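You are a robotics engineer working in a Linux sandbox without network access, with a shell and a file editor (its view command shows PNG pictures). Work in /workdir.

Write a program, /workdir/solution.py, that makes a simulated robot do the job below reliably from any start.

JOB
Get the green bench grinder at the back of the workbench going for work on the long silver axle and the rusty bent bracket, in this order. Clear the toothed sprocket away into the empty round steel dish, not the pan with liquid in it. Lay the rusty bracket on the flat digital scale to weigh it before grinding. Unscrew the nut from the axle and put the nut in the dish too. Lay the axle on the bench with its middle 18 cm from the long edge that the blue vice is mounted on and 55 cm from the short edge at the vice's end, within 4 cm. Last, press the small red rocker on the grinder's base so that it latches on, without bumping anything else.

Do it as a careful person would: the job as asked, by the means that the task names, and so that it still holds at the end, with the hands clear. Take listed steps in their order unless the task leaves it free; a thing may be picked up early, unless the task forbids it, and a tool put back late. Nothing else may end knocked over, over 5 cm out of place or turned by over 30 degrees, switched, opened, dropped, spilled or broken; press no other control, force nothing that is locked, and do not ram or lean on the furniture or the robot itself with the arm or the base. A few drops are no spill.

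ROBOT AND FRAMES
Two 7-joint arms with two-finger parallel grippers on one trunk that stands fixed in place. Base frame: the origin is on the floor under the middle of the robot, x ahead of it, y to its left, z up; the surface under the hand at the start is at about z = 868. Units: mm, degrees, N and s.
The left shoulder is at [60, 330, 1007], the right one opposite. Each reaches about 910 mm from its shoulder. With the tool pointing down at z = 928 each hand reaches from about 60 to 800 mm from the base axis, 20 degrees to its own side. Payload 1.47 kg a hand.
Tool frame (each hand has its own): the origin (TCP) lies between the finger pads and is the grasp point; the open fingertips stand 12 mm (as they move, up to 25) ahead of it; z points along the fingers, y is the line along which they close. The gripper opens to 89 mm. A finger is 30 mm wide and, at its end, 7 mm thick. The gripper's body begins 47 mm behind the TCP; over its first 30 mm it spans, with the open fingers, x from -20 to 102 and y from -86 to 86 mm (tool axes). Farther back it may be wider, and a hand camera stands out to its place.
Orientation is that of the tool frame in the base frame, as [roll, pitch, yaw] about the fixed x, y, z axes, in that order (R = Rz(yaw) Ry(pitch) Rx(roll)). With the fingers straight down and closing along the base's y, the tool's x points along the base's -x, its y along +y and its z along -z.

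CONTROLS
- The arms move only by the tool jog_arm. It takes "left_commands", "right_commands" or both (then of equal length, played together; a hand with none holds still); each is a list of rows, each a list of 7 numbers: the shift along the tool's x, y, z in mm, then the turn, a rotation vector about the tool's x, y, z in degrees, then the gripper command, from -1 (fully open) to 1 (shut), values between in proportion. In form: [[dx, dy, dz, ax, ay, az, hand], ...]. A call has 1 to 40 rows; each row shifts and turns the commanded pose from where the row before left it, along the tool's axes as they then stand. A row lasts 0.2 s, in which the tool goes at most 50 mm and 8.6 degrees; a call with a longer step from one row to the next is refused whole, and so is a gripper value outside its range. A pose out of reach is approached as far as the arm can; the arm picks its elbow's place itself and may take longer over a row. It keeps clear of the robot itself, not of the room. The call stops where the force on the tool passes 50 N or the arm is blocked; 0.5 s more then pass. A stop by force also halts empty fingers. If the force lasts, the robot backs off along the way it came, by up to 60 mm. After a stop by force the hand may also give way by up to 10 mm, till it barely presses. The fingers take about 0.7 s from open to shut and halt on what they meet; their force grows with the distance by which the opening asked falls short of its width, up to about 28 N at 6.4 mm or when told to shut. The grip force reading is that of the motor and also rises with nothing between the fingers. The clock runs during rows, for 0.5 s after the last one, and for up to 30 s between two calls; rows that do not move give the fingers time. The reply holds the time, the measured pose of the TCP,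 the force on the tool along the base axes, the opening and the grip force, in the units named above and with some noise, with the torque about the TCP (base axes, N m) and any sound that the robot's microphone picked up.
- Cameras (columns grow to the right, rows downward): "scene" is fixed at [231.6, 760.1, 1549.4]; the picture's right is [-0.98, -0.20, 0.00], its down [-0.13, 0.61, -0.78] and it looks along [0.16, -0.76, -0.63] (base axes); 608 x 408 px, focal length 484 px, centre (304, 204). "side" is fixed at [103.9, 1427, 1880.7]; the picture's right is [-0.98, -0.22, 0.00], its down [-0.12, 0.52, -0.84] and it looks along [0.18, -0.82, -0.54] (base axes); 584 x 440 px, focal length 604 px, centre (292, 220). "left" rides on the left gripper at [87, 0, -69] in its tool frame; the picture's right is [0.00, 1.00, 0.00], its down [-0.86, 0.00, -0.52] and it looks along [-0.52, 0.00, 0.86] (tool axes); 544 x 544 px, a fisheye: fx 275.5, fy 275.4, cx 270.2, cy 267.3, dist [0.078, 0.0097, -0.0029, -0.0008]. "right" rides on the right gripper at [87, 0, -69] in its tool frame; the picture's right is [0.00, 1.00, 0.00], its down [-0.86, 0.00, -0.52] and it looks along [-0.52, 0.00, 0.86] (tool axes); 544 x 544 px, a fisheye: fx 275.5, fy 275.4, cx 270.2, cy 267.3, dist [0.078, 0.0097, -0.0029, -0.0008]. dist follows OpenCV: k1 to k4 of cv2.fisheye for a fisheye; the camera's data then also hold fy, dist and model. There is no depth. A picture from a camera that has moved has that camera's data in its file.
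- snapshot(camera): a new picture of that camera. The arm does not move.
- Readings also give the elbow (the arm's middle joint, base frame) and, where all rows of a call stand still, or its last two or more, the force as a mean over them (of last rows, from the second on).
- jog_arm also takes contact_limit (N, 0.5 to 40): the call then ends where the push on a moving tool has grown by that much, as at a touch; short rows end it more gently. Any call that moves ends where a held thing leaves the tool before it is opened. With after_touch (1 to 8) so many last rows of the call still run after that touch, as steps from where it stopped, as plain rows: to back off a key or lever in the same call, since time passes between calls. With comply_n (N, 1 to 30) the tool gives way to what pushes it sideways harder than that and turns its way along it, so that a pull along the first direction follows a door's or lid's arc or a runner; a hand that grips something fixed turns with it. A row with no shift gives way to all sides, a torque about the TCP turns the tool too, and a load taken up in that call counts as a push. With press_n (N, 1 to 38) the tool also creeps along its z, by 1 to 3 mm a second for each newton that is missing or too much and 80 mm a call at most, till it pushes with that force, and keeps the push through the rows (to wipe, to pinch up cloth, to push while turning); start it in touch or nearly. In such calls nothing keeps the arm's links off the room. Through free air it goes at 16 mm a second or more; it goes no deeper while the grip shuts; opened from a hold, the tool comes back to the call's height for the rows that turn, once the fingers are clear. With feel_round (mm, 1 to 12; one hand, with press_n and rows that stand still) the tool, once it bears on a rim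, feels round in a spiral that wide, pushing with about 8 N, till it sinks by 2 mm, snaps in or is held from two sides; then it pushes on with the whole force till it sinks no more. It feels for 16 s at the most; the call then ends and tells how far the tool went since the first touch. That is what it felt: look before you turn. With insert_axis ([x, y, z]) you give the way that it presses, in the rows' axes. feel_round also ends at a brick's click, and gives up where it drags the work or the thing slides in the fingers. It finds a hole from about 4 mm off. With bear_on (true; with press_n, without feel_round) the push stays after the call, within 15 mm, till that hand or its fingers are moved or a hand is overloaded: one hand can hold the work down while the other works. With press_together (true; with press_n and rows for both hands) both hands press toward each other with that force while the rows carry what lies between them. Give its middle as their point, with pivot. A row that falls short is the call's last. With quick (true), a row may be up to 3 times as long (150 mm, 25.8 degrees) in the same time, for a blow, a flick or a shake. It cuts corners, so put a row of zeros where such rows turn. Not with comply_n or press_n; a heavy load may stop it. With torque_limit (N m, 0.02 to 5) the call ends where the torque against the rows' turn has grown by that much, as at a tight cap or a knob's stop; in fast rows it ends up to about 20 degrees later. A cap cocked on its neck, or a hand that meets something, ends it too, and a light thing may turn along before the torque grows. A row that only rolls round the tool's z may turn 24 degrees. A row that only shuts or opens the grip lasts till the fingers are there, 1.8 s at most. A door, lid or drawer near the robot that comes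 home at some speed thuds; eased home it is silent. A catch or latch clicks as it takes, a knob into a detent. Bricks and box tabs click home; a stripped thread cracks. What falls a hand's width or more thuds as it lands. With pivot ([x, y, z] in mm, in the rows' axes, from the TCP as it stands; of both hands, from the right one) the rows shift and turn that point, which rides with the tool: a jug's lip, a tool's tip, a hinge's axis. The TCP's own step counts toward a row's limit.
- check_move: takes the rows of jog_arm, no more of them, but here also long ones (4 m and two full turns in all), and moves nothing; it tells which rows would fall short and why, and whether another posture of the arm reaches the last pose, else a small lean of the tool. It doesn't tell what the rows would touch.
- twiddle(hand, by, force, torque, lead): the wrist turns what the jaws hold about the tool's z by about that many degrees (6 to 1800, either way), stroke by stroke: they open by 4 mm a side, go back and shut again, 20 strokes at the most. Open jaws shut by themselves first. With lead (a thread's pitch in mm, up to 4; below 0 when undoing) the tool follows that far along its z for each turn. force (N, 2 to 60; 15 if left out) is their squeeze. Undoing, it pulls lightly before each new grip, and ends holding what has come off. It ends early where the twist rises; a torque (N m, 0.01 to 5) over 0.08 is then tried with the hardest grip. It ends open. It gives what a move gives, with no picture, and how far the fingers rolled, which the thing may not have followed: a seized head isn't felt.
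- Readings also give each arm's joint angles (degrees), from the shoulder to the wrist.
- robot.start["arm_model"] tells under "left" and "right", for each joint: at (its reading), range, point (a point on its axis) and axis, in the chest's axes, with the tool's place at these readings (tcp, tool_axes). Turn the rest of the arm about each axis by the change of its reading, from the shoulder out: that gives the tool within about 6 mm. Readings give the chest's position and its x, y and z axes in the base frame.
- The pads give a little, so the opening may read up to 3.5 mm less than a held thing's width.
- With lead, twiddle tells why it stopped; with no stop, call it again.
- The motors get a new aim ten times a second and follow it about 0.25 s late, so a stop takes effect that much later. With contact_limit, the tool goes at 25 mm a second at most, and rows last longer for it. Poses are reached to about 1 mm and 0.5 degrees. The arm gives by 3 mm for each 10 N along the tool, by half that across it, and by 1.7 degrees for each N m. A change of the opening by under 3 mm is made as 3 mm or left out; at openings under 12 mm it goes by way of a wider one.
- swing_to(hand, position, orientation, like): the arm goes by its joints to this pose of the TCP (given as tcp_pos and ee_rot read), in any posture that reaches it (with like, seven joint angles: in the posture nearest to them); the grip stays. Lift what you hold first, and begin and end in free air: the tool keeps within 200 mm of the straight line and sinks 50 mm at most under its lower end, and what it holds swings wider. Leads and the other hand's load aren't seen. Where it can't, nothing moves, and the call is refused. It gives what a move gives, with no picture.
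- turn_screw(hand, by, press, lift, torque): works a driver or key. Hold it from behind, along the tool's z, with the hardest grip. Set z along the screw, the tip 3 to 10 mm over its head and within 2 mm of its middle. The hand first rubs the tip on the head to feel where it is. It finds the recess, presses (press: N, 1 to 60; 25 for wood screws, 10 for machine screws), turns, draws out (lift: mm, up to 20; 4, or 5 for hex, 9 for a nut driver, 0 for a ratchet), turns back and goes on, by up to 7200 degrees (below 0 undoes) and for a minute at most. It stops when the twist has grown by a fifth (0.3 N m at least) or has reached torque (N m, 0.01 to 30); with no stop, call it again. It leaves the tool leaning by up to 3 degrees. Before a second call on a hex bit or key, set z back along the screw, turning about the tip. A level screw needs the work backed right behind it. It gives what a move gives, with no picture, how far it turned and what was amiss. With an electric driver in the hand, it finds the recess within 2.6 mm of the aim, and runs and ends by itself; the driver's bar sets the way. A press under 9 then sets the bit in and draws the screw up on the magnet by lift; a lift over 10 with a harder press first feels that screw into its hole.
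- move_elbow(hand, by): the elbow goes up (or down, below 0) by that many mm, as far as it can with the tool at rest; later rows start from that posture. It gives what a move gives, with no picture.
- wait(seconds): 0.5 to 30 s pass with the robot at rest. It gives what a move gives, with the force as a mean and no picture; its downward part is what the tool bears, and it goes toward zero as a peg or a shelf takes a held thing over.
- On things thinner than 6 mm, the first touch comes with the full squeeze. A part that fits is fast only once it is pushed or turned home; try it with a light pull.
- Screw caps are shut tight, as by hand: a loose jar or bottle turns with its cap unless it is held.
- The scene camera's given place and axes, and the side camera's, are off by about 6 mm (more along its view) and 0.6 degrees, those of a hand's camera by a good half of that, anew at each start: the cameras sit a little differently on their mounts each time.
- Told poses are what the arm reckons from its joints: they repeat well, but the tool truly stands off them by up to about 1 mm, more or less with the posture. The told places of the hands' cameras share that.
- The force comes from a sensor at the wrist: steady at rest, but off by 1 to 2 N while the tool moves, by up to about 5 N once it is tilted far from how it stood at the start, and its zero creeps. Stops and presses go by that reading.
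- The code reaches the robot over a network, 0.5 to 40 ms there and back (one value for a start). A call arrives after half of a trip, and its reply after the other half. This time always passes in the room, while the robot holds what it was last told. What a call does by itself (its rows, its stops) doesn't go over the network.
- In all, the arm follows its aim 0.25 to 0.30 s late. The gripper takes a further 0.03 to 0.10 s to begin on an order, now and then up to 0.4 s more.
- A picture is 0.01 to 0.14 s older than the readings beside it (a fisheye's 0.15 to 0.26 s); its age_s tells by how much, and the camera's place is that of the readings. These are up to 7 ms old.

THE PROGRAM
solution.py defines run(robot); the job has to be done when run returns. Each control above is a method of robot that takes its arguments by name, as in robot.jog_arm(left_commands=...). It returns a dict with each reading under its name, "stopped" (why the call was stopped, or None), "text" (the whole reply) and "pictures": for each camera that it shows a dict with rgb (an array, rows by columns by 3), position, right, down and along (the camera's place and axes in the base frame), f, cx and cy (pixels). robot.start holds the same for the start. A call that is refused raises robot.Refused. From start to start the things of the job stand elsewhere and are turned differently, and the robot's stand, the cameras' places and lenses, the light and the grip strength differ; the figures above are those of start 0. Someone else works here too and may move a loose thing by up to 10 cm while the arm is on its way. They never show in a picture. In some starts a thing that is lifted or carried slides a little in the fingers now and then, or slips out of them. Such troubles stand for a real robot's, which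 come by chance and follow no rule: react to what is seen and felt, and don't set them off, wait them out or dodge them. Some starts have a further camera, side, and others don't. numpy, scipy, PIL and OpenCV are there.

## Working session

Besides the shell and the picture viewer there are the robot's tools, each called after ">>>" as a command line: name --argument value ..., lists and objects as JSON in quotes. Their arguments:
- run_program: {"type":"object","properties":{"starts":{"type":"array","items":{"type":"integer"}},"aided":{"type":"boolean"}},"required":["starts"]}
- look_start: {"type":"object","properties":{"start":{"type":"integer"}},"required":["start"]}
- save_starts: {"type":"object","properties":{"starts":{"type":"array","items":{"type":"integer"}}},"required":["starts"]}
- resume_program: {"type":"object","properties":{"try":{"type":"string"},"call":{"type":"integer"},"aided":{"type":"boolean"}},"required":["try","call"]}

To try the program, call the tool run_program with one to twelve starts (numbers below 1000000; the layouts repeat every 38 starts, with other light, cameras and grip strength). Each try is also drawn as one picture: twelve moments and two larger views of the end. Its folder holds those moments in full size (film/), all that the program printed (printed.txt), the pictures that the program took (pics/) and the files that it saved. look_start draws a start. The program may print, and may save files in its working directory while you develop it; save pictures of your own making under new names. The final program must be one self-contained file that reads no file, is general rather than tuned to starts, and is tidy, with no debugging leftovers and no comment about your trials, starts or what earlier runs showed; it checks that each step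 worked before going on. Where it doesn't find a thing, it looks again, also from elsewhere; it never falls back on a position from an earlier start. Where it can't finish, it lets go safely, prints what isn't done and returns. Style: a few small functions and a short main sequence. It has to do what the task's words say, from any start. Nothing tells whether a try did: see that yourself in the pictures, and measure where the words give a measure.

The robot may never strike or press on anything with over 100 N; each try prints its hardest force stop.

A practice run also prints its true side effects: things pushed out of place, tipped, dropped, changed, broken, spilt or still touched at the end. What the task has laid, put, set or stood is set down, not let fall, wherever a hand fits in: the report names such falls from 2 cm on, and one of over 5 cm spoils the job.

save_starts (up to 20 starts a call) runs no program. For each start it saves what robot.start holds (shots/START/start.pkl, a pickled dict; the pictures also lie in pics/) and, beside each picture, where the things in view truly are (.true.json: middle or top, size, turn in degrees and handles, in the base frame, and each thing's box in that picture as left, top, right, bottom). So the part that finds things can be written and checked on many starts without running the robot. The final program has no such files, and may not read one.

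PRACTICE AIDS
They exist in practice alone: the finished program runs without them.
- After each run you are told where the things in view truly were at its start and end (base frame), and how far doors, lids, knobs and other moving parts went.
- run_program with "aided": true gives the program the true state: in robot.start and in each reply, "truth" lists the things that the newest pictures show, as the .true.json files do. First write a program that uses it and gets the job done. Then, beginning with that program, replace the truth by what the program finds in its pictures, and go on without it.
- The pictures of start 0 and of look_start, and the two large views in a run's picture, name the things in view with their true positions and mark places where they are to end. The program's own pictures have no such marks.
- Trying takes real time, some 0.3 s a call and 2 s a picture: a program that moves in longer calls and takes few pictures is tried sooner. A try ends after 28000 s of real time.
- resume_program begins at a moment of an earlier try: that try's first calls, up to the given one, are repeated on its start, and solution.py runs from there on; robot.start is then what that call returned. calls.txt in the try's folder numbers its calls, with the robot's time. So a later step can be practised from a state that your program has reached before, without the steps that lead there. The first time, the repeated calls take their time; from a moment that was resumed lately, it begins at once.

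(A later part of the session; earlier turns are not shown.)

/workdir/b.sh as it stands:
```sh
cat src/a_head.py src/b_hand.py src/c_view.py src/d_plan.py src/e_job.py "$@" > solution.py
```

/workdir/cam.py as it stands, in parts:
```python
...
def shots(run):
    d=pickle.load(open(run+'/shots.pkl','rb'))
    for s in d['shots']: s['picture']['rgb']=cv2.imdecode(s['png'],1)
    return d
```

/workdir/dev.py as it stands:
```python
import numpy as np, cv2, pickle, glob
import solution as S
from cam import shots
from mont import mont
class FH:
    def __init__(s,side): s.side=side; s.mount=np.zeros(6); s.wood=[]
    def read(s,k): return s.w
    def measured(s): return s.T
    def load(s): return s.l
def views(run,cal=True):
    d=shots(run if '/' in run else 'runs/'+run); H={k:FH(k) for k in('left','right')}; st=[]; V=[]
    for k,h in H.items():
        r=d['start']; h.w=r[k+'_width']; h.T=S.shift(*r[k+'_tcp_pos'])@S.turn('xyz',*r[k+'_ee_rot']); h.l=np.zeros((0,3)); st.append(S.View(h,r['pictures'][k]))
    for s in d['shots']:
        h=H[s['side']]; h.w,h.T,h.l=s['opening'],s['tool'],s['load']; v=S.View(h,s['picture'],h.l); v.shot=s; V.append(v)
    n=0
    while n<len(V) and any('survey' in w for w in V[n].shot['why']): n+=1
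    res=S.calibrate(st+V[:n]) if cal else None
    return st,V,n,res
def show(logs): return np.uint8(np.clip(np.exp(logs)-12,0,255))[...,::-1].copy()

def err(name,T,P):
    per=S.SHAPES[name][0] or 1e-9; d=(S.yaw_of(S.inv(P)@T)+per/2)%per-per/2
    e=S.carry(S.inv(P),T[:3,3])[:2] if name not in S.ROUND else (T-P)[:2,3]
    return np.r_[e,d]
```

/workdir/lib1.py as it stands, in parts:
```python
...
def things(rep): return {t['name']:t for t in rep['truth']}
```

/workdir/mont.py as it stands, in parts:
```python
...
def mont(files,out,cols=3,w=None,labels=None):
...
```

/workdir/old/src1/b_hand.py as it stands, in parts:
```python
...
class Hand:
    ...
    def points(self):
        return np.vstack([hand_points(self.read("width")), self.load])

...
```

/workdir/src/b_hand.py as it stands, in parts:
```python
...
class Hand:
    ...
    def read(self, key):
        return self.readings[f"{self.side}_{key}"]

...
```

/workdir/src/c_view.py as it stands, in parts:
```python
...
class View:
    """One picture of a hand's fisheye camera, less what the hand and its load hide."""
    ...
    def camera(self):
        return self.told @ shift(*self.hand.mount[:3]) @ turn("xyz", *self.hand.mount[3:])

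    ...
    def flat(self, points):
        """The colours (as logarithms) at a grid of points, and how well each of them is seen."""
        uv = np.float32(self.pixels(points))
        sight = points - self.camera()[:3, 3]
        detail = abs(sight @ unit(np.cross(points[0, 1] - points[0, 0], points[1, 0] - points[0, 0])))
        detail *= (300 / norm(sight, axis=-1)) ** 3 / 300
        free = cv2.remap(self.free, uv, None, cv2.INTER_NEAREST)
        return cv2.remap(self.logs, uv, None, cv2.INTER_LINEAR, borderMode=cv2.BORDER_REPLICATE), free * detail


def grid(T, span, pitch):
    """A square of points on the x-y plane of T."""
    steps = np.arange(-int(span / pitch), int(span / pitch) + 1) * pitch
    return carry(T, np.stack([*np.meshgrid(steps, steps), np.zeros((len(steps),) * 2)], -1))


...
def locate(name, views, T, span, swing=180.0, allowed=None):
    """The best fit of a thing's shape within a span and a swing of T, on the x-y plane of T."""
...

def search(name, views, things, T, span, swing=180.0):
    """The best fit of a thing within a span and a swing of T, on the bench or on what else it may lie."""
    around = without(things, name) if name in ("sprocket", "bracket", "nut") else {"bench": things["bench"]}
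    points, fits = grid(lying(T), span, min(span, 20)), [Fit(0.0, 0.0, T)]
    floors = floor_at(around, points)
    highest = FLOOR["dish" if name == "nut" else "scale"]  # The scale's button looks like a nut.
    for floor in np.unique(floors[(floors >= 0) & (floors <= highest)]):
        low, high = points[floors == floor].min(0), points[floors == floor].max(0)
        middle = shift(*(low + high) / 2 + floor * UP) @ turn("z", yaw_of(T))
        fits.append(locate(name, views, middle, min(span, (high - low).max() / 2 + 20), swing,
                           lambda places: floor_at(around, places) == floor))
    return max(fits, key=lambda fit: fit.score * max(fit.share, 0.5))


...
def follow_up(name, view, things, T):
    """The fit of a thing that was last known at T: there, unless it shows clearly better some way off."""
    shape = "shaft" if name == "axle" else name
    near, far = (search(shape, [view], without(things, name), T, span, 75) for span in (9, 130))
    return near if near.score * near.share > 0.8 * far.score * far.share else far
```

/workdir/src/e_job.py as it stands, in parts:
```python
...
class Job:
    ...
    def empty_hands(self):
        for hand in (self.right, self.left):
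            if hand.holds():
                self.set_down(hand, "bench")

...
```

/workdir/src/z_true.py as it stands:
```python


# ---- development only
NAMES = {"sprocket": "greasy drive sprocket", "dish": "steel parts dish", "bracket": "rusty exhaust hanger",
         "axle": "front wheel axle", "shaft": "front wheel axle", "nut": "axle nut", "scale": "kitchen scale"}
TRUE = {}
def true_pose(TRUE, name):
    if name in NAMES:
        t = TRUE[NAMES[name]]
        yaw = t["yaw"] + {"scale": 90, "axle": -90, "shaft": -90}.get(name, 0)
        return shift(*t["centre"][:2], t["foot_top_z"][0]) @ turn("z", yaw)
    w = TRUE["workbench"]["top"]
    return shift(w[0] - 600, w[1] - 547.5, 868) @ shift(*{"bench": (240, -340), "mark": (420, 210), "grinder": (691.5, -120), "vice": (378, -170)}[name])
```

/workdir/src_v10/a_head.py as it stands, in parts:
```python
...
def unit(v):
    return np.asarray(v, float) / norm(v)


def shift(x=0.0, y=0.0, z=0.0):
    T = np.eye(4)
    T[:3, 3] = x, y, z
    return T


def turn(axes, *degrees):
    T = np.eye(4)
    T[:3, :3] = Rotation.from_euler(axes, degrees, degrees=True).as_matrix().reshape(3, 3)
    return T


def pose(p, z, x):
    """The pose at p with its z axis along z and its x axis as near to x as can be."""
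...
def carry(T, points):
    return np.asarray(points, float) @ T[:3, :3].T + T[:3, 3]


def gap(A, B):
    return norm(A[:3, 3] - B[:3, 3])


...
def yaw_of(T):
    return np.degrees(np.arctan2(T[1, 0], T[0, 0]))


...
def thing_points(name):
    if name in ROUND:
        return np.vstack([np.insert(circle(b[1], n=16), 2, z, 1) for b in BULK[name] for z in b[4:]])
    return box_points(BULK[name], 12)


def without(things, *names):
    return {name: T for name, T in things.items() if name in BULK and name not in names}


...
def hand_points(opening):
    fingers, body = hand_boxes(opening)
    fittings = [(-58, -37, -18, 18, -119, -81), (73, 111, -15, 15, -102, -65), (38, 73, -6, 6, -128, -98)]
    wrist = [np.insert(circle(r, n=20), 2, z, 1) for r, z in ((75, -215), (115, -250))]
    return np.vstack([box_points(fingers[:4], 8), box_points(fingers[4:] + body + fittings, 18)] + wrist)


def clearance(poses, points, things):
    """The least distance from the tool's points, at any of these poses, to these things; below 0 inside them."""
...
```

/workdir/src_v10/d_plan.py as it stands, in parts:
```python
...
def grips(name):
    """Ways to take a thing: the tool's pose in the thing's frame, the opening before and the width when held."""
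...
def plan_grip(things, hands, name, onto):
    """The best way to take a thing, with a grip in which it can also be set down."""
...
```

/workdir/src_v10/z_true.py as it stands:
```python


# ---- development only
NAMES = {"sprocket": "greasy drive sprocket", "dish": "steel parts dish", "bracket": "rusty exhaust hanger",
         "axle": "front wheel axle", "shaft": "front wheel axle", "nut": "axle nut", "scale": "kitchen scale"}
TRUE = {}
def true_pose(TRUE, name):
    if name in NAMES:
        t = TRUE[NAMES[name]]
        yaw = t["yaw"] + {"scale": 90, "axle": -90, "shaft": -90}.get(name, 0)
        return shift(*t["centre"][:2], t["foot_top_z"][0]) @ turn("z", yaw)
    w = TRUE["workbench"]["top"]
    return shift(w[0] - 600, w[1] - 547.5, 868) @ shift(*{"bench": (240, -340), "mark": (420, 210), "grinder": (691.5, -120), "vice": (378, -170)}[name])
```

>>> run_program --starts '[4,6,9,28,32,33,35,36]' --aided true

```text
start 4: the program ran to its end; ended at 299 s after 143 calls; force stops 0; side effects: none; picture: runs/015_start4/film.png
truly, at the start (base frame, mm): greasy drive sprocket middle [390.0, 13.0, 873.0], turned -10.0 degrees; steel parts dish middle [462.0, -233.0, 889.0], turned 178.0 degrees; rusty exhaust hanger middle [603.0, -66.0, 885.0], turned 113.0 degrees; kitchen scale pan top [598.0, 170.0, 886.0], turned -90.0 degrees; front wheel axle middle [280.0, 159.0, 878.0], turned 0.0 degrees; workbench top [600.0, 547.0, 868.0], turned -90.0 degrees; bench grinder switch middle [694.0, -120.0, 896.0], turned to -7.0 degrees (shut -7.0, open 7.0); vice jaw middle [250.0, -170.0, 938.0], slid to 0.0 (shut 0.0, open 80.0); kitchen scale tare button middle [494.0, 115.0, 887.0], slid to -0.0 (shut 0.0, open 2.0); axle nut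 middle [280.0, 67.0, 878.0], turned 0.0 degrees; vice screw bar middle [175.0, -170.0, 914.0], turned to 0.0 degrees (shut 0.0, open 200.0); kitchen scale middle [580.0, 170.0, 877.0], turned -90.0 degrees
truly, at the end (base frame, mm): greasy drive sprocket middle [450.0, -133.0, 895.0], turned -8.0 degrees; steel parts dish middle [462.0, -233.0, 889.0], turned 178.0 degrees; rusty exhaust hanger middle [603.0, -66.0, 885.0], turned 113.0 degrees; kitchen scale pan top [598.0, 170.0, 886.0], turned -90.0 degrees; front wheel axle middle [280.0, 159.0, 878.0], turned 0.0 degrees; workbench top [600.0, 547.0, 868.0], turned -90.0 degrees; bench grinder switch middle [694.0, -120.0, 896.0], turned to -7.0 degrees (shut -7.0, open 7.0); red sorting tray middle [470.0, -570.0, 978.0], turned -90.0 degrees; yellow sorting tray middle [470.0, -705.0, 978.0], turned -86.0 degrees; vice jaw middle [250.0, -170.0, 938.0], slid to 0.0 (shut 0.0, open 80.0); degreaser spray bottle trigger middle [670.0, -529.0, 1140.0], turned to -0.0 degrees (shut 0.0, open 20.0)
truly, parts that move: bench grinder switch turns from -7 (shut) to 7 (open) degrees: -7 at the start, -7 to -7 on the way, -7 at the end; vice jaw slides from 0 (shut) to 80 (open) mm: 0 at the start, 0 to 0 on the way, 0 at the end; kitchen scale tare button slides from 0 (shut) to 2 (open) mm: -0 at the start, -0 to -0 on the way, -0 at the end; vice screw bar turns from 0 (shut) to 200 (open) degrees: 0 at the start, 0 to 0 on the way, 0 at the end; degreaser spray bottle trigger turns from 0 (shut) to 20 (open) degrees: -0 at the start, -0 to -0 on the way, -0 at the end; bench grinder wheels turns from 0 (shut) to 180 (open) degrees: 0 at the start, 0 to 0 on the way, 0 at the end
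Stopped, as the sprocket is nowhere to be seen. Not done: put the sprocket in the dish; lay the bracket on the scale; unscrew the nut; put the nut in the dish; lay the axle in its place; switch the grinder on
real time 577 cpu 88

start 6: the program ran to its end; ended at 292 s after 113 calls; force stops 0; side effects: none; picture: runs/015_start6/film.png
truly, at the start (base frame, mm): greasy drive sprocket middle [321.0, 367.0, 873.0], turned -100.0 degrees; steel parts dish middle [478.0, -94.0, 889.0], turned -83.0 degrees; rusty exhaust hanger middle [617.0, -38.0, 885.0], turned 80.0 degrees; kitchen scale pan top [598.0, 170.0, 886.0], turned -90.0 degrees; front wheel axle middle [280.0, 159.0, 878.0], turned 0.0 degrees; workbench top [600.0, 547.0, 868.0], turned -90.0 degrees; bench grinder switch middle [694.0, -120.0, 896.0], turned to -7.0 degrees (shut -7.0, open 7.0); axle nut middle [280.0, 67.0, 878.0], turned 0.0 degrees; kitchen scale tare button middle [494.0, 115.0, 887.0], slid to -0.0 (shut 0.0, open 2.0); vice jaw middle [250.0, -170.0, 938.0], slid to 0.0 (shut 0.0, open 80.0); bench grinder wheels middle [770.0, -120.0, 993.0], turned to 0.0 degrees (shut 0.0, open 180.0); kitchen scale middle [580.0, 170.0, 877.0], turned -90.0 degrees; vice screw bar middle [175.0, -170.0, 914.0], turned to 0.0 degrees (shut 0.0, open 200.0); round engine cover middle [572.0, 414.0, 877.0], turned -70.0 degrees
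truly, at the end (base frame, mm): greasy drive sprocket middle [512.0, -174.0, 887.0], turned -109.0 degrees; steel parts dish middle [501.0, -179.0, 889.0], turned -84.0 degrees; rusty exhaust hanger middle [617.0, -38.0, 885.0], turned 80.0 degrees; kitchen scale pan top [598.0, 170.0, 886.0], turned -90.0 degrees; front wheel axle middle [280.0, 159.0, 878.0], turned 0.0 degrees; workbench top [600.0, 547.0, 868.0], turned -90.0 degrees; bench grinder switch middle [694.0, -120.0, 896.0], turned to -7.0 degrees (shut -7.0, open 7.0); red sorting tray middle [470.0, -570.0, 978.0], turned -90.0 degrees; yellow sorting tray middle [470.0, -705.0, 978.0], turned -86.0 degrees; vice jaw middle [250.0, -170.0, 938.0], slid to 0.0 (shut 0.0, open 80.0); degreaser spray bottle trigger middle [670.0, -529.0, 1140.0], turned to -0.0 degrees (shut 0.0, open 20.0); vice screw bar middle [175.0, -170.0, 914.0], turned to 0.0 degrees (shut 0.0, open 200.0)
truly, parts that move: bench grinder switch turns from -7 (shut) to 7 (open) degrees: -7 at the start, -7 to -7 on the way, -7 at the end; kitchen scale tare button slides from 0 (shut) to 2 (open) mm: -0 at the start, -0 to -0 on the way, -0 at the end; vice jaw slides from 0 (shut) to 80 (open) mm: 0 at the start, 0 to 0 on the way, 0 at the end; bench grinder wheels turns from 0 (shut) to 180 (open) degrees: 0 at the start, 0 to 0 on the way, 0 at the end; vice screw bar turns from 0 (shut) to 200 (open) degrees: 0 at the start, 0 to 0 on the way, 0 at the end; degreaser spray bottle trigger turns from 0 (shut) to 20 (open) degrees: -0 at the start, -0 to -0 on the way, -0 at the end
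drops 4
Stopped, as the test is over. Not done: lay the bracket on the scale; unscrew the nut; put the nut in the dish; lay the axle in its place; switch the grinder on
real time 611 cpu 117

start 9: the program ran to its end; ended at 194 s after 75 calls; force stops 0; side effects: none; picture: runs/015_start9/film.png
truly, at the start (base frame, mm): greasy drive sprocket middle [358.0, 375.0, 873.0], turned 52.0 degrees; steel parts dish middle [380.0, 50.0, 889.0], turned -90.0 degrees; rusty exhaust hanger middle [595.0, 40.0, 885.0], turned 118.0 degrees; kitchen scale pan top [598.0, 220.0, 886.0], turned -90.0 degrees; front wheel axle middle [280.0, 209.0, 878.0], turned 0.0 degrees; workbench top [600.0, 597.0, 868.0], turned -90.0 degrees; bench grinder switch middle [694.0, -70.0, 896.0], turned to -7.0 degrees (shut -7.0, open 7.0); vice jaw middle [250.0, -120.0, 938.0], slid to 0.0 (shut 0.0, open 80.0); kitchen scale tare button middle [494.0, 165.0, 887.0], slid to -0.0 (shut 0.0, open 2.0); vice screw bar middle [175.0, -120.0, 914.0], turned to 0.0 degrees (shut 0.0, open 200.0); round engine cover middle [572.0, 464.0, 877.0], turned -70.0 degrees; kitchen scale middle [580.0, 220.0, 877.0], turned -90.0 degrees; axle nut middle [280.0, 117.0, 878.0], turned 0.0 degrees; alloy brake lever middle [692.0, 423.0, 874.0], turned -82.0 degrees
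truly, at the end (base frame, mm): greasy drive sprocket middle [377.0, 63.0, 887.0], turned 65.0 degrees; steel parts dish middle [382.0, 46.0, 889.0], turned -93.0 degrees; rusty exhaust hanger middle [595.0, 40.0, 885.0], turned 118.0 degrees; kitchen scale pan top [598.0, 220.0, 886.0], turned -90.0 degrees; front wheel axle middle [280.0, 209.0, 878.0], turned 0.0 degrees; workbench top [600.0, 597.0, 868.0], turned -90.0 degrees; bench grinder switch middle [694.0, -70.0, 896.0], turned to -7.0 degrees (shut -7.0, open 7.0); red sorting tray middle [470.0, -520.0, 978.0], turned -90.0 degrees; yellow sorting tray middle [470.0, -655.0, 978.0], turned -86.0 degrees
truly, parts that move: bench grinder switch turns from -7 (shut) to 7 (open) degrees: -7 at the start, -7 to -7 on the way, -7 at the end; vice jaw slides from 0 (shut) to 80 (open) mm: 0 at the start, 0 to 0 on the way, 0 at the end; kitchen scale tare button slides from 0 (shut) to 2 (open) mm: -0 at the start, -0 to -0 on the way, -0 at the end; vice screw bar turns from 0 (shut) to 200 (open) degrees: 0 at the start, 0 to 0 on the way, 0 at the end; degreaser spray bottle trigger turns from 0 (shut) to 20 (open) degrees: -0 at the start, -0 to -0 on the way, -0 at the end; bench grinder wheels turns from 0 (shut) to 180 (open) degrees: 0 at the start, 0 to 0 on the way, 0 at the end
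drops 3
Stopped, as the test is over. Not done: lay the bracket on the scale; unscrew the nut; put the nut in the dish; lay the axle in its place; switch the grinder on
real time 454 cpu 84

start 28: the program ran to its end; ended at 255 s after 128 calls; force stops 0; side effects: none; picture: runs/015_start28/film.png
truly, at the start (base frame, mm): greasy drive sprocket middle [534.0, 242.0, 873.0], turned 101.0 degrees; steel parts dish middle [530.0, -50.0, 889.0], turned -90.0 degrees; rusty exhaust hanger middle [712.0, -229.0, 885.0], turned 60.0 degrees; kitchen scale pan top [748.0, 120.0, 886.0], turned -90.0 degrees; front wheel axle middle [430.0, 109.0, 878.0], turned 0.0 degrees; workbench top [750.0, 497.0, 868.0], turned -90.0 degrees; bench grinder switch middle [844.0, -170.0, 896.0], turned to -7.0 degrees (shut -7.0, open 7.0); vice jaw middle [400.0, -220.0, 938.0], slid to 0.0 (shut 0.0, open 80.0); vice screw bar middle [325.0, -220.0, 914.0], turned to 0.0 degrees (shut 0.0, open 200.0); axle nut middle [430.0, 17.0, 878.0], turned 0.0 degrees; kitchen scale tare button middle [644.0, 65.0, 887.0], slid to -0.0 (shut 0.0, open 2.0)
truly, at the end (base frame, mm): greasy drive sprocket middle [543.0, 14.0, 915.0], turned 87.0 degrees; steel parts dish middle [530.0, -50.0, 889.0], turned -90.0 degrees; rusty exhaust hanger middle [712.0, -229.0, 885.0], turned 60.0 degrees; kitchen scale pan top [748.0, 120.0, 886.0], turned -90.0 degrees; front wheel axle middle [430.0, 109.0, 878.0], turned 0.0 degrees; workbench top [750.0, 497.0, 868.0], turned -90.0 degrees; bench grinder switch middle [844.0, -170.0, 896.0], turned to -7.0 degrees (shut -7.0, open 7.0); vice screw bar middle [325.0, -220.0, 914.0], turned to 0.0 degrees (shut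 0.0, open 200.0); vice jaw middle [400.0, -220.0, 938.0], slid to 0.0 (shut 0.0, open 80.0)
truly, parts that move: bench grinder switch turns from -7 (shut) to 7 (open) degrees: -7 at the start, -7 to -7 on the way, -7 at the end; vice jaw slides from 0 (shut) to 80 (open) mm: 0 at the start, 0 to 0 on the way, 0 at the end; vice screw bar turns from 0 (shut) to 200 (open) degrees: 0 at the start, 0 to 0 on the way, 0 at the end; kitchen scale tare button slides from 0 (shut) to 2 (open) mm: -0 at the start, -0 to -0 on the way, -0 at the end; bench grinder wheels turns from 0 (shut) to 180 (open) degrees: 0 at the start, 0 to 0 on the way, 0 at the end; degreaser spray bottle trigger turns from 0 (shut) to 20 (open) degrees: -0 at the start, -0 to -0 on the way, -0 at the end
Stopped, as the sprocket is nowhere to be seen. Not done: put the sprocket in the dish; lay the bracket on the scale; unscrew the nut; put the nut in the dish; lay the axle in its place; switch the grinder on
real time 497 cpu 74

start 32: the program ran to its end; ended at 237 s after 91 calls; force stops 0; side effects: none; picture: runs/015_start32/film.png
truly, at the start (base frame, mm): greasy drive sprocket middle [551.0, 210.0, 873.0], turned 105.0 degrees; steel parts dish middle [530.0, -50.0, 889.0], turned -90.0 degrees; rusty exhaust hanger middle [698.0, -56.0, 885.0], turned 116.0 degrees; kitchen scale pan top [748.0, 120.0, 886.0], turned -90.0 degrees; front wheel axle middle [430.0, 109.0, 878.0], turned 0.0 degrees; workbench top [750.0, 497.0, 868.0], turned -90.0 degrees; bench grinder switch middle [844.0, -170.0, 896.0], turned to -7.0 degrees (shut -7.0, open 7.0); vice jaw middle [400.0, -220.0, 938.0], slid to 0.0 (shut 0.0, open 80.0); vice screw bar middle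 [325.0, -220.0, 914.0], turned to 0.0 degrees (shut 0.0, open 200.0); axle nut middle [430.0, 17.0, 878.0], turned 0.0 degrees; kitchen scale tare button middle [644.0, 65.0, 887.0], slid to -0.0 (shut 0.0, open 2.0)
truly, at the end (base frame, mm): greasy drive sprocket middle [537.0, -37.0, 887.0], turned 102.0 degrees; steel parts dish middle [529.0, -55.0, 889.0], turned -87.0 degrees; rusty exhaust hanger middle [698.0, -56.0, 885.0], turned 116.0 degrees; kitchen scale pan top [748.0, 120.0, 886.0], turned -90.0 degrees; front wheel axle middle [430.0, 109.0, 878.0], turned 0.0 degrees; workbench top [750.0, 497.0, 868.0], turned -90.0 degrees; bench grinder switch middle [844.0, -170.0, 896.0], turned to -7.0 degrees (shut -7.0, open 7.0); vice screw bar middle [325.0, -220.0, 914.0], turned to 0.0 degrees (shut 0.0, open 200.0); vice jaw middle [400.0, -220.0, 938.0], slid to 0.0 (shut 0.0, open 80.0)
truly, parts that move: bench grinder switch turns from -7 (shut) to 7 (open) degrees: -7 at the start, -7 to -7 on the way, -7 at the end; vice jaw slides from 0 (shut) to 80 (open) mm: 0 at the start, 0 to 0 on the way, 0 at the end; vice screw bar turns from 0 (shut) to 200 (open) degrees: 0 at the start, 0 to 0 on the way, 0 at the end; kitchen scale tare button slides from 0 (shut) to 2 (open) mm: -0 at the start, -0 to -0 on the way, -0 at the end; bench grinder wheels turns from 0 (shut) to 180 (open) degrees: 0 at the start, 0 to 0 on the way, 0 at the end; degreaser spray bottle trigger turns from 0 (shut) to 20 (open) degrees: -0 at the start, -0 to -0 on the way, -0 at the end
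drops 4
Stopped, as the test is over. Not done: lay the bracket on the scale; unscrew the nut; put the nut in the dish; lay the axle in its place; switch the grinder on
real time 513 cpu 107

start 33: the program ran to its end; ended at 152 s after 59 calls; force stops 0; side effects: none; picture: runs/015_start33/film.png
truly, at the start (base frame, mm): greasy drive sprocket middle [435.0, 329.0, 873.0], turned 6.0 degrees; steel parts dish middle [526.0, -145.0, 889.0], turned 16.0 degrees; rusty exhaust hanger middle [526.0, 0.0, 885.0], turned -27.0 degrees; kitchen scale pan top [648.0, 220.0, 886.0], turned -90.0 degrees; front wheel axle middle [330.0, 209.0, 878.0], turned 0.0 degrees; workbench top [650.0, 597.0, 868.0], turned -90.0 degrees; bench grinder switch middle [744.0, -70.0, 896.0], turned to -7.0 degrees (shut -7.0, open 7.0); vice jaw middle [300.0, -120.0, 938.0], slid to 0.0 (shut 0.0, open 80.0); vice screw bar middle [225.0, -120.0, 914.0], turned to 0.0 degrees (shut 0.0, open 200.0); axle nut middle [330.0, 117.0, 878.0], turned 0.0 degrees; kitchen scale tare button middle [544.0, 165.0, 887.0], slid to -0.0 (shut 0.0, open 2.0)
truly, at the end (base frame, mm): greasy drive sprocket middle [491.0, -49.0, 873.0], turned 30.0 degrees; steel parts dish middle [527.0, -146.0, 889.0], turned 15.0 degrees; rusty exhaust hanger middle [531.0, 9.0, 885.0], turned -35.0 degrees; kitchen scale pan top [648.0, 220.0, 886.0], turned -90.0 degrees; front wheel axle middle [330.0, 209.0, 878.0], turned 0.0 degrees; workbench top [650.0, 597.0, 868.0], turned -90.0 degrees; bench grinder switch middle [744.0, -70.0, 896.0], turned to -7.0 degrees (shut -7.0, open 7.0); red sorting tray middle [520.0, -520.0, 978.0], turned -90.0 degrees; yellow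 sorting tray middle [520.0, -655.0, 978.0], turned -86.0 degrees
truly, parts that move: bench grinder switch turns from -7 (shut) to 7 (open) degrees: -7 at the start, -7 to -7 on the way, -7 at the end; vice jaw slides from 0 (shut) to 80 (open) mm: 0 at the start, 0 to 0 on the way, 0 at the end; vice screw bar turns from 0 (shut) to 200 (open) degrees: 0 at the start, 0 to 0 on the way, 0 at the end; kitchen scale tare button slides from 0 (shut) to 2 (open) mm: -0 at the start, -0 to -0 on the way, -0 at the end; degreaser spray bottle trigger turns from 0 (shut) to 20 (open) degrees: -0 at the start, -0 to -0 on the way, -0 at the end; bench grinder wheels turns from 0 (shut) to 180 (open) degrees: 0 at the start, 0 to 0 on the way, 0 at the end
Stopped, as there is no room for a hand at the sprocket. Not done: put the sprocket in the dish; lay the bracket on the scale; unscrew the nut; put the nut in the dish; lay the axle in its place; switch the grinder on
real time 363 cpu 64

start 35: the program ran to its end; ended at 359 s after 171 calls; force stops 0; side effects: none; picture: runs/015_start35/film.png
truly, at the start (base frame, mm): greasy drive sprocket middle [360.0, 261.0, 873.0], turned 71.0 degrees; steel parts dish middle [577.0, -39.0, 889.0], turned -27.0 degrees; rusty exhaust hanger middle [492.0, -244.0, 885.0], turned 176.0 degrees; kitchen scale pan top [598.0, 170.0, 886.0], turned -90.0 degrees; front wheel axle middle [280.0, 159.0, 878.0], turned 0.0 degrees; workbench top [600.0, 548.0, 868.0], turned -90.0 degrees; bench grinder switch middle [695.0, -120.0, 896.0], turned to -7.0 degrees (shut -7.0, open 7.0); vice jaw middle [250.0, -170.0, 938.0], slid to 0.0 (shut 0.0, open 80.0); axle nut middle [280.0, 67.0, 878.0],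 turned 0.0 degrees; kitchen scale tare button middle [494.0, 115.0, 887.0], slid to -0.0 (shut 0.0, open 2.0); vice screw bar middle [175.0, -170.0, 914.0], turned to 0.0 degrees (shut 0.0, open 200.0); kitchen scale middle [580.0, 170.0, 877.0], turned -90.0 degrees; bench grinder wheels middle [770.0, -120.0, 993.0], turned to 0.0 degrees (shut 0.0, open 180.0); round engine cover middle [572.0, 414.0, 877.0], turned -70.0 degrees
truly, at the end (base frame, mm): greasy drive sprocket middle [513.0, 35.0, 895.0], turned 109.0 degrees; steel parts dish middle [579.0, -44.0, 889.0], turned -25.0 degrees; rusty exhaust hanger middle [492.0, -244.0, 885.0], turned 176.0 degrees; kitchen scale pan top [597.0, 171.0, 886.0], turned -91.0 degrees; front wheel axle middle [280.0, 159.0, 878.0], turned 0.0 degrees; workbench top [600.0, 548.0, 868.0], turned -90.0 degrees; bench grinder switch middle [695.0, -120.0, 896.0], turned to -7.0 degrees (shut -7.0, open 7.0); red sorting tray middle [470.0, -570.0, 978.0], turned -90.0 degrees; yellow sorting tray middle [470.0, -705.0, 978.0], turned -86.0 degrees; vice jaw middle [250.0, -170.0, 938.0], slid to 0.0 (shut 0.0, open 80.0); degreaser spray bottle trigger middle [670.0, -529.0, 1140.0], turned to -0.0 degrees (shut 0.0, open 20.0)
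truly, parts that move: bench grinder switch turns from -7 (shut) to 7 (open) degrees: -7 at the start, -7 to -7 on the way, -7 at the end; vice jaw slides from 0 (shut) to 80 (open) mm: 0 at the start, 0 to 0 on the way, 0 at the end; kitchen scale tare button slides from 0 (shut) to 2 (open) mm: -0 at the start, -0 to -0 on the way, -0 at the end; vice screw bar turns from 0 (shut) to 200 (open) degrees: 0 at the start, 0 to 0 on the way, 0 at the end; bench grinder wheels turns from 0 (shut) to 180 (open) degrees: 0 at the start, 0 to 0 on the way, 0 at the end; degreaser spray bottle trigger turns from 0 (shut) to 20 (open) degrees: -0 at the start, -0 to -0 on the way, -0 at the end
Stopped, as the sprocket is nowhere to be seen. Not done: put the sprocket in the dish; lay the bracket on the scale; unscrew the nut; put the nut in the dish; lay the axle in its place; switch the grinder on
real time 670 cpu 108

start 36: the program ran to its end; ended at 341 s after 163 calls; force stops 0; side effects: none; picture: runs/015_start36/film.png
truly, at the start (base frame, mm): greasy drive sprocket middle [424.0, 268.0, 873.0], turned 115.0 degrees; steel parts dish middle [550.0, 20.0, 889.0], turned 5.0 degrees; rusty exhaust hanger middle [499.0, -193.0, 885.0], turned -82.0 degrees; kitchen scale pan top [648.0, 220.0, 886.0], turned -90.0 degrees; front wheel axle middle [330.0, 209.0, 878.0], turned 0.0 degrees; workbench top [650.0, 597.0, 868.0], turned -90.0 degrees; bench grinder switch middle [744.0, -70.0, 896.0], turned to -7.0 degrees (shut -7.0, open 7.0); axle nut middle [330.0, 117.0, 878.0], turned 0.0 degrees; vice jaw middle [300.0, -120.0, 938.0], slid to 0.0 (shut 0.0, open 80.0); kitchen scale tare button middle [544.0, 165.0, 887.0],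 slid to -0.0 (shut 0.0, open 2.0); vice screw bar middle [225.0, -120.0, 914.0], turned to 0.0 degrees (shut 0.0, open 200.0); kitchen scale middle [630.0, 220.0, 877.0], turned -90.0 degrees
truly, at the end (base frame, mm): greasy drive sprocket middle [491.0, 79.0, 903.0], turned 75.0 degrees; steel parts dish middle [550.0, 20.0, 889.0], turned 5.0 degrees; rusty exhaust hanger middle [499.0, -193.0, 885.0], turned -82.0 degrees; kitchen scale pan top [648.0, 220.0, 886.0], turned -90.0 degrees; front wheel axle middle [330.0, 209.0, 878.0], turned 0.0 degrees; workbench top [650.0, 597.0, 868.0], turned -90.0 degrees; bench grinder switch middle [744.0, -70.0, 896.0], turned to -7.0 degrees (shut -7.0, open 7.0); red sorting tray middle [520.0, -520.0, 978.0], turned -90.0 degrees; yellow sorting tray middle [520.0, -655.0, 978.0], turned -86.0 degrees
truly, parts that move: bench grinder switch turns from -7 (shut) to 7 (open) degrees: -7 at the start, -7 to -7 on the way, -7 at the end; vice jaw slides from 0 (shut) to 80 (open) mm: 0 at the start, 0 to 0 on the way, 0 at the end; kitchen scale tare button slides from 0 (shut) to 2 (open) mm: -0 at the start, -0 to -0 on the way, -0 at the end; vice screw bar turns from 0 (shut) to 200 (open) degrees: 0 at the start, 0 to 0 on the way, 0 at the end; degreaser spray bottle trigger turns from 0 (shut) to 20 (open) degrees: -0 at the start, -0 to -0 on the way, -0 at the end; bench grinder wheels turns from 0 (shut) to 180 (open) degrees: 0 at the start, 0 to 0 on the way, 0 at the end
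Stopped, as the sprocket is nowhere to be seen. Not done: put the sprocket in the dish; lay the bracket on the scale; unscrew the nut; put the nut in the dish; lay the axle in its place; switch the grinder on
real time 611 cpu 99
```

```bash
cd /workdir && cat > perch_view.py <<'EOF'
import sys,glob; from dev import *
ims=[];lab=[]
for s in sys.argv[2:]:
    d=shots('runs/%s_start%s'%(sys.argv[1],s))
    for i,x in enumerate(d['shots']):
        if x['why'][1]=='set_down':
            t=x['truth']['greasy drive sprocket']; D=x['truth']['steel parts dish']['centre']
            print(s,i,'r %.0f z %.0f tilt %s'%(np.hypot(*np.subtract(t['centre'],D)[:2]),t['centre'][2]-868,t.get('tilt')),'dish',D[:2]); last=x
    x=last; h=FH(x['side']); h.w,h.T,h.mount=x['opening'],x['tool'],x['mount']; v=S.View(h,x['picture'])
    c=x['truth']['greasy drive sprocket']['centre']
    ims.append(show(v.flat(S.grid(S.shift(*c),100,0.85))[0])); lab.append(s)
mont(ims,'v/a.png',cols=5,labels=lab)
EOF
python perch_view.py 015 4 28 35 36 33; python perch_view.py 015 6 9 32 4 28 35 36 33 | head -12; python perch_view.py 015 4 28 35 36 33 >/dev/null; grep -n "slide\|truth: steel" runs/015_start6/log.txt | sed 's/E [0-9]* J \[[^]]*\]//; s/; the comm.*//' | cut -c1-150; tail -12 runs/015_start33/log.txt | cut -c1-120
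```

```text
4 11 r 101 z 27 tilt 39 dish [462.0, -233.0]
28 9 r 65 z 47 tilt 0 dish [530.0, -50.0]
35 9 r 216 z 14 tilt 15 dish [577.0, -39.0]
35 11 r 108 z 5 tilt 0 dish [578.0, -40.0]
35 13 r 111 z 5 tilt 0 dish [578.0, -43.0]
35 15 r 103 z 27 tilt 38 dish [579.0, -44.0]
36 9 r 116 z 5 tilt 0 dish [550.0, 20.0]
36 12 r 123 z 5 tilt 0 dish [550.0, 20.0]
36 14 r 83 z 35 tilt 64 dish [550.0, 20.0]
33 9 r 380 z 5 tilt 0 dish [526.0, -145.0]
33 11 r 103 z 5 tilt 0 dish [527.0, -146.0]
6 9 r 109 z 5 tilt 0 dish [479.0, -96.0]
6 11 r 195 z 5 tilt 0 dish [501.0, -179.0]
6 13 r 173 z 5 tilt 0 dish [501.0, -179.0]
6 15 r 138 z 5 tilt 0 dish [501.0, -179.0]
6 18 r 12 z 19 tilt 0 dish [501.0, -179.0]
9 9 r 104 z 5 tilt 0 dish [380.0, 49.0]
9 11 r 129 z 5 tilt 0 dish [382.0, 46.0]
9 13 r 18 z 19 tilt 0 dish [382.0, 46.0]
32 9 r 109 z 5 tilt 0 dish [530.0, -50.0]
32 11 r 117 z 5 tilt 0 dish [530.0, -53.0]
32 13 r 106 z 5 tilt 0 dish [529.0, -54.0]
32 15 r 20 z 19 tilt 0 dish [529.0, -55.0]
69:   truth: steel parts dish [479.0, -96.0, 889.0] -> [501.0, -179.0, 889.0] -84.0 0 [868.0, 910.0]
STRESS drop
 137.8 l grip/travel/travel [498.2, -38.0, 1003.7] w 88.7 F [0.0, 0.1, -0.2] E 1265 J [21, 20, 22, 86, -8, 74, 52]
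 139.2 l grip/travel/travel [498.2, -38.0, 1003.6] w 0.0 F [0.0, 0.0, -0.3] E 1265 J [21, 20, 22, 86, -8, 74, 52]
 139.9 l grip/holds/hover [498.1, -38.0, 1003.6] w 0.0 F [0.0, 0.0, -0.3] E 1265 J [21, 20, 22, 86, -8, 74, 52]
 141.3 l grip/set_down/put [498.2, -38.0, 1003.6] w 88.7 F [0.0, 0.0, -0.2] E 1265 J [21, 20, 22, 86, -8, 74, 52]
   truth: greasy drive sprocket [449.0, 227.0, 873.0] -> [491.0, -49.0, 873.0] 30.0 0 [868.0, 878.0]
   truth: rusty exhaust hanger [526.0, 0.0, 885.0] -> [531.0, 9.0, 885.0] -35.0 0 [868.0, 903.0]
   look 11 left ['update', 'set_down', 'put']
     fit dish 1.56 sh 0.96 [ 525.9 -145.4  868. ] -0.0
     fit sprocket 1.71 sh 1.00 [490.9 -49.8 868. ] 4.2
     fit bracket 1.82 sh 1.00 [531.4   7.9 868. ] -35.4
 152.1 l travel/travel/park [230.7, 520.2, 1189.7] w 88.7 F [-0.1, -0.1, -0.2] E 1263 J [-12, -40, -18, 111, -12, 106, 1
```

View /workdir/v/a.png

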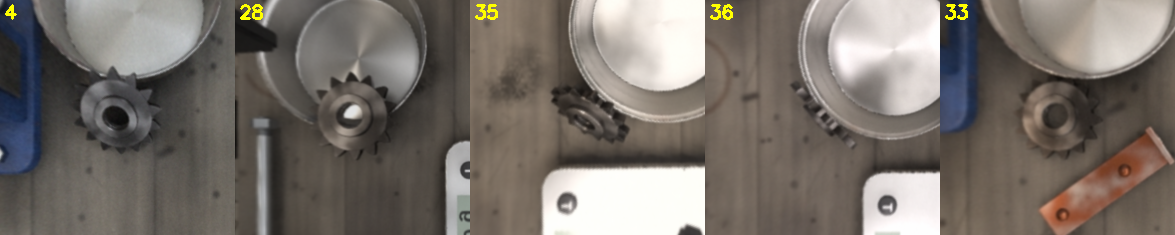

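```bash
cd /workdir && sed -n 46,76p runs/015_start6/log.txt | grep -v "fit \(scale\|axle\|bracket\)" | sed 's/E [0-9]* J \[[^]]*\]//; s/; the comm.*//' | cut -c1-140; sh b.sh src/z_true.py; cat > /tmp/s33.py <<'EOF'
import sys; sys.path.insert(0,'/workdir')
from dev import *
d=shots('runs/015_start33'); x=d['shots'][-1]
class R: start=d['start']
j=S.Job(R); j.things=dict(x['things']); j.things['sprocket']=S.shift(490.9,-49.8,868)@S.turn('z',4.2); j.things['bracket']=S.shift(531.4,7.9,868)@S.turn('z',-35.4)
th=j.things; around=S.without(th,'sprocket')
for g in S.grips('sprocket')[:14]:
    T=th['sprocket']@g.tool; print(g.opening,round(S.yaw_of(T)),[(n,round(S.clearance([T],S.hand_points(g.opening),{n:P}),1)) for n,P in around.items() if S.clearance([T],S.hand_points(g.opening),{n:P})<10])
for b in (180,150,-150,120,-120):
  for dist in (40,70):
    way=(th['bench']@S.turn('z',b))[:3,0]; after=th|{'sprocket':S.shift(*way*dist)@th['sprocket']}
    print(b,dist,round(S.clearance([after['sprocket']],S.thing_points('sprocket'),around),1),round(S.plan_grip(after,j.hands,'sprocket','dish').score,1))
EOF
python /tmp/s33.py
```

```text
     fit dish 1.59 sh 0.96 [479.5 -94.5 868. ] -0.0
     fit sprocket 1.85 sh 1.00 [450.2   9.6 868. ] -7.0
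 112.1 l travel/travel/travel [450.2, 10.2, 991.8] w 88.8 F [-0.5, 0.1, 0.2] 
   look 10 left ['update', 'approach', 'take']
     fit dish 1.83 sh 0.77 [478.7 -93.7 868. ] -0.0
     fit sprocket 1.63 sh 1.00 [450.7  10.  868. ] -5.5
 122.4 l travel/travel/travel [450.5, 10.7, 991.8] w 88.8 F [0.0, -0.2, 0.0] 
 127.8 l feel/pick/take [450.4, 10.7, 880.4] w 88.8 F [-0.5, 0.2, 1.4]  stopped in row 23 (left hand): TOUCH
 128.6 l pick/take/put [450.4, 10.9, 886.6] w 88.8 F [-0.2, 0.0, 0.1] 
 130.1 l grip/pick/take [450.4, 10.9, 886.6] w 73.9 F [-0.1, 0.4, -0.1] 
 131.1 l pick/take/put [450.8, 10.8, 894.3] w 73.9 F [-0.2, 0.2, -1.3] 
 135.6 l feel/pick/take [450.5, 10.6, 990.8] w 73.9 F [0.0, 0.2, -1.4] 
 137.0 l travel/travel/travel [450.3, 10.6, 1002.0] w 73.9 F [-0.4, 0.3, -2.0] 
STRESS drop
 138.0 l grip/travel/travel [450.5, 10.3, 1002.1] w 88.8 F [-0.5, 0.1, -0.3]  heard: thud
 139.4 l grip/travel/travel [450.5, 10.4, 1002.0] w 0.0 F [-0.5, 0.2, -0.3] 
 140.1 l grip/holds/hover [450.5, 10.4, 1002.0] w 0.0 F [-0.3, 0.0, -0.2] 
 141.5 l grip/set_down/put [450.5, 10.4, 1002.0] w 88.8 F [-0.3, 0.0, -0.3] 
   truth: steel parts dish [479.0, -96.0, 889.0] -> [501.0, -179.0, 889.0] -84.0 0 [868.0, 910.0]
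   look 11 left ['update', 'set_down', 'put']
     fit dish 1.35 sh 0.34 [ 500.4 -175.8  868. ] -0.0
     fit sprocket 1.75 sh 1.00 [451.1   9.1 868. ] 0.3
 151.7 l travel/travel/travel [450.3, 9.2, 990.2] w 88.8 F [-0.2, 0.2, 0.3] 
88.8 107 [('vice', np.float64(-6.9)), ('bracket', np.float64(6.8))]
81 107 [('vice', np.float64(-6.1)), ('bracket', np.float64(9.5))]
88.8 133 [('vice', np.float64(-6.5)), ('dish', np.float64(3.1)), ('bracket', np.float64(3.9))]
81 133 [('vice', np.float64(-4.5)), ('dish', np.float64(2.9)), ('bracket', np.float64(6.9))]
88.8 158 [('dish', np.float64(-1.0)), ('bracket', np.float64(3.8))]
81 158 [('dish', np.float64(-1.0)), ('bracket', np.float64(6.8))]
88.8 -176 [('vice', np.float64(9.9)), ('dish', np.float64(-1.0)), ('bracket', np.float64(7.5))]
81 -176 [('vice', np.float64(9.9)), ('dish', np.float64(-1.0))]
88.8 -150 [('vice', np.float64(3.7)), ('dish', np.float64(0.3))]
81 -150 [('vice', np.float64(3.7)), ('dish', np.float64(-1.0))]
88.8 -124 [('vice', np.float64(3.7)), ('dish', np.float64(-1.0))]
81 -124 [('vice', np.float64(3.7)), ('dish', np.float64(-1.0))]
88.8 -99 [('vice', np.float64(7.6)), ('dish', np.float64(-1.0))]
81 -99 [('dish', np.float64(-1.0))]
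180 40 -10.0 -inf
180 70 -10.0 -inf
150 40 -1.1 0.8
150 70 -7.7 11.3
-150 40 -5.0 -inf
-150 70 -10.0 -inf
120 40 2.0 9.3
120 70 0.0 11.1
-120 40 -1.0 4.3
-120 70 -5.3 -inf
```

```bash
cd /workdir && python - <<'EOF'
def sub(p,a,b):
    s=open(p).read(); assert s.count(a)==1,(p,a,s.count(a)); open(p,'w').write(s.replace(a,b))
sub('src/c_view.py','''    return max(fits, key=lambda fit: fit.score * max(fit.share, 0.5))
''','''    if name == "sprocket" and "dish" in things and max(map(merit, fits)) < 1.3:
        fits += [locate(name, views, P, 15) for P in perches(things["dish"]) if gap(P, T) < span + 15]
    return max(fits, key=merit)
''')
sub('src/c_view.py','''def search(name''','''def merit(fit):
    return fit.score * max(fit.share, 0.5)


def perches(dish):
    """Poses in which a fallen sprocket leans on the dish's rim, from outside or inside, or balances on it."""
    return [dish @ turn("z", bearing) @ shift(out, 0, up) @ turn("y", tilt) for bearing in range(0, 360, 15)
            for out, up, tilt in ((100, 23, 38), (87, 28, 50), (79, 33, 64), (68, 42, 0), (48, 32, -28))]


def search(name''')
EOF
sh b.sh src/z_true.py; cat > perch_test.py <<'EOF'
import sys,time; from dev import *
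for s in sys.argv[2:]:
    st,V,n,_=views('%s_start%s'%(sys.argv[1],s))
    k=[i for i,v in enumerate(V) if v.shot['why'][1]=='set_down'][-1]; x=V[k].shot; t=x['truth']['greasy drive sprocket']; th=S.without(x['things'],'sprocket')
    rep=lambda f:'%.2f sh %.2f err %s tilt %.0f'%(f.score,f.share,(S.carry(f.pose,[0,0,5])-t['centre']).round(),np.degrees(np.arccos(min(f.pose[2,2],1))))
    t0=time.process_time(); print(s,'true tilt',t['tilt'],'| hover',rep(S.follow_up('sprocket',V[k],th,x['things']['sprocket'])),'%.0fs'%(time.process_time()-t0))
    for a in range(k+1,len(V)-7,8):
        t0=time.process_time(); print('    tour',rep(S.search('sprocket',V[a:a+8],th,th['bench']@S.shift(260,400),400)),'%.0fs'%(time.process_time()-t0),flush=True)
EOF
python perch_test.py 015 4 28 35 36
```

```text
4 true tilt 39 | hover 2.20 sh 1.00 err [ 0. -1.  1.] tilt 38 10s
    tour 1.72 sh 1.00 err [-1. -1.  2.] tilt 38 38s
    tour 1.55 sh 1.00 err [-0. -0.  1.] tilt 38 37s
    tour 1.62 sh 1.00 err [-1. -0.  1.] tilt 38 38s
28 true tilt 0 | hover 2.07 sh 1.00 err [ 0. -1.  0.] tilt 0 10s
    tour 1.96 sh 1.00 err [ 0. -1.  0.] tilt 0 38s
    tour 1.71 sh 1.00 err [1. 0. 0.] tilt 0 37s
    tour 1.67 sh 1.00 err [ 1. -0.  0.] tilt 0 32s
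35 true tilt 38 | hover 0.91 sh 1.00 err [-17.  73.  -4.] tilt 0 10s
    tour 1.07 sh 1.00 err [-1. -1.  6.] tilt 38 32s
    tour 1.17 sh 1.00 err [-0.  1.  5.] tilt 38 31s
    tour 0.98 sh 1.00 err [ 0. -1.  7.] tilt 38 31s
36 true tilt 64 | hover 0.88 sh 1.00 err [ 54.  80. -12.] tilt 0 10s
    tour 1.00 sh 1.00 err [ 1. -0.  2.] tilt 64 33s
    tour 0.95 sh 1.00 err [ 0. -0.  1.] tilt 64 33s
    tour 1.06 sh 1.00 err [ 1. -0.  2.] tilt 64 34s
```

```bash
cd /workdir && python - <<'EOF'
def sub(p,a,b):
    s=open(p).read(); assert s.count(a)==1,(p,a,s.count(a)); open(p,'w').write(s.replace(a,b))
sub('src/c_view.py','''        sight = points - self.camera()[:3, 3]
        detail = abs(sight @ unit(np.cross(points[0, 1] - points[0, 0], points[1, 0] - points[0, 0])))
''','''        sight = self.camera()[:3, 3] - points
        detail = np.maximum(sight @ unit(np.cross(points[0, 1] - points[0, 0], points[1, 0] - points[0, 0])), 0)
''')
EOF
sh b.sh src/z_true.py; cat > /tmp/p2.py <<'EOF'
import sys; sys.path.insert(0,'/workdir')
from dev import *
ims=[]
for s in (35,36):
    st,V,n,_=views('015_start%s'%s)
    k=[i for i,v in enumerate(V) if v.shot['why'][1]=='set_down'][-1]; x=V[k].shot; t=x['truth']['greasy drive sprocket']; th=S.without(x['things'],'sprocket')
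    c=S.shift(*t['centre'])
    for a in range(k+1,len(V)-7,8):
        vs=V[a:a+8]
        f=max((S.locate('sprocket',vs,P,15) for P in S.perches(th['dish']) if S.gap(P,c)<25),key=S.merit)
        g=max((S.locate('sprocket',vs,f.pose@S.shift(z=z)@S.turn('xy',p,q),5) for p in(-8,0,8) for q in (-8,0,8) for z in (-4,0,4)),key=S.merit)
        print(s,'%.2f'%f.score,(S.carry(f.pose,[0,0,5])-t['centre']).round(),'refined %.2f'%g.score,(S.carry(g.pose,[0,0,5])-t['centre']).round(),'single',[round(S.locate('sprocket',[v],f.pose,5).score,2) for v in vs])
    ims+=[show(v.flat(S.grid(f.pose@S.shift(z=6),50,0.7))[0]) for v in vs]
mont(ims,'v/a.png',cols=8)
EOF
python /tmp/p2.py
```

```text
35 1.07 [-1. -1.  6.] refined 1.32 [-0. -0.  1.] single [np.float64(0.86), np.float64(0.42), np.float64(1.13), np.float64(1.46), np.float64(1.68), np.float64(1.37), np.float64(1.43), np.float64(1.58)]
35 1.17 [-0.  1.  5.] refined 1.48 [ 0. -0.  1.] single [np.float64(0.96), np.float64(0.0), np.float64(1.07), np.float64(1.47), np.float64(2.0), np.float64(0.97), np.float64(1.05), np.float64(1.67)]
35 0.98 [ 0. -1.  7.] refined 1.21 [ 1. -1.  1.] single [np.float64(0.75), np.float64(0.15), np.float64(0.9), np.float64(1.49), np.float64(1.58), np.float64(0.0), np.float64(1.11), np.float64(1.47)]
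36 1.03 [ 1. -0.  2.] refined 1.02 [ 1. -0.  2.] single [np.float64(0.0), np.float64(0.0), np.float64(0.01), np.float64(0.66), np.float64(1.67), np.float64(0.0), np.float64(0.45), np.float64(0.98)]
36 0.95 [ 0. -0.  1.] refined 0.94 [ 0. -0.  1.] single [np.float64(0.0), np.float64(0.0), np.float64(-0.0), np.float64(0.77), np.float64(1.46), np.float64(0.0), np.float64(0.28), np.float64(0.97)]
36 1.12 [ 1. -0.  2.] refined 1.12 [ 1. -0.  2.] single [np.float64(0.0), np.float64(0.0), np.float64(0.0), np.float64(0.08), np.float64(1.47), np.float64(0.38), np.float64(0.04), np.float64(0.42)]
```

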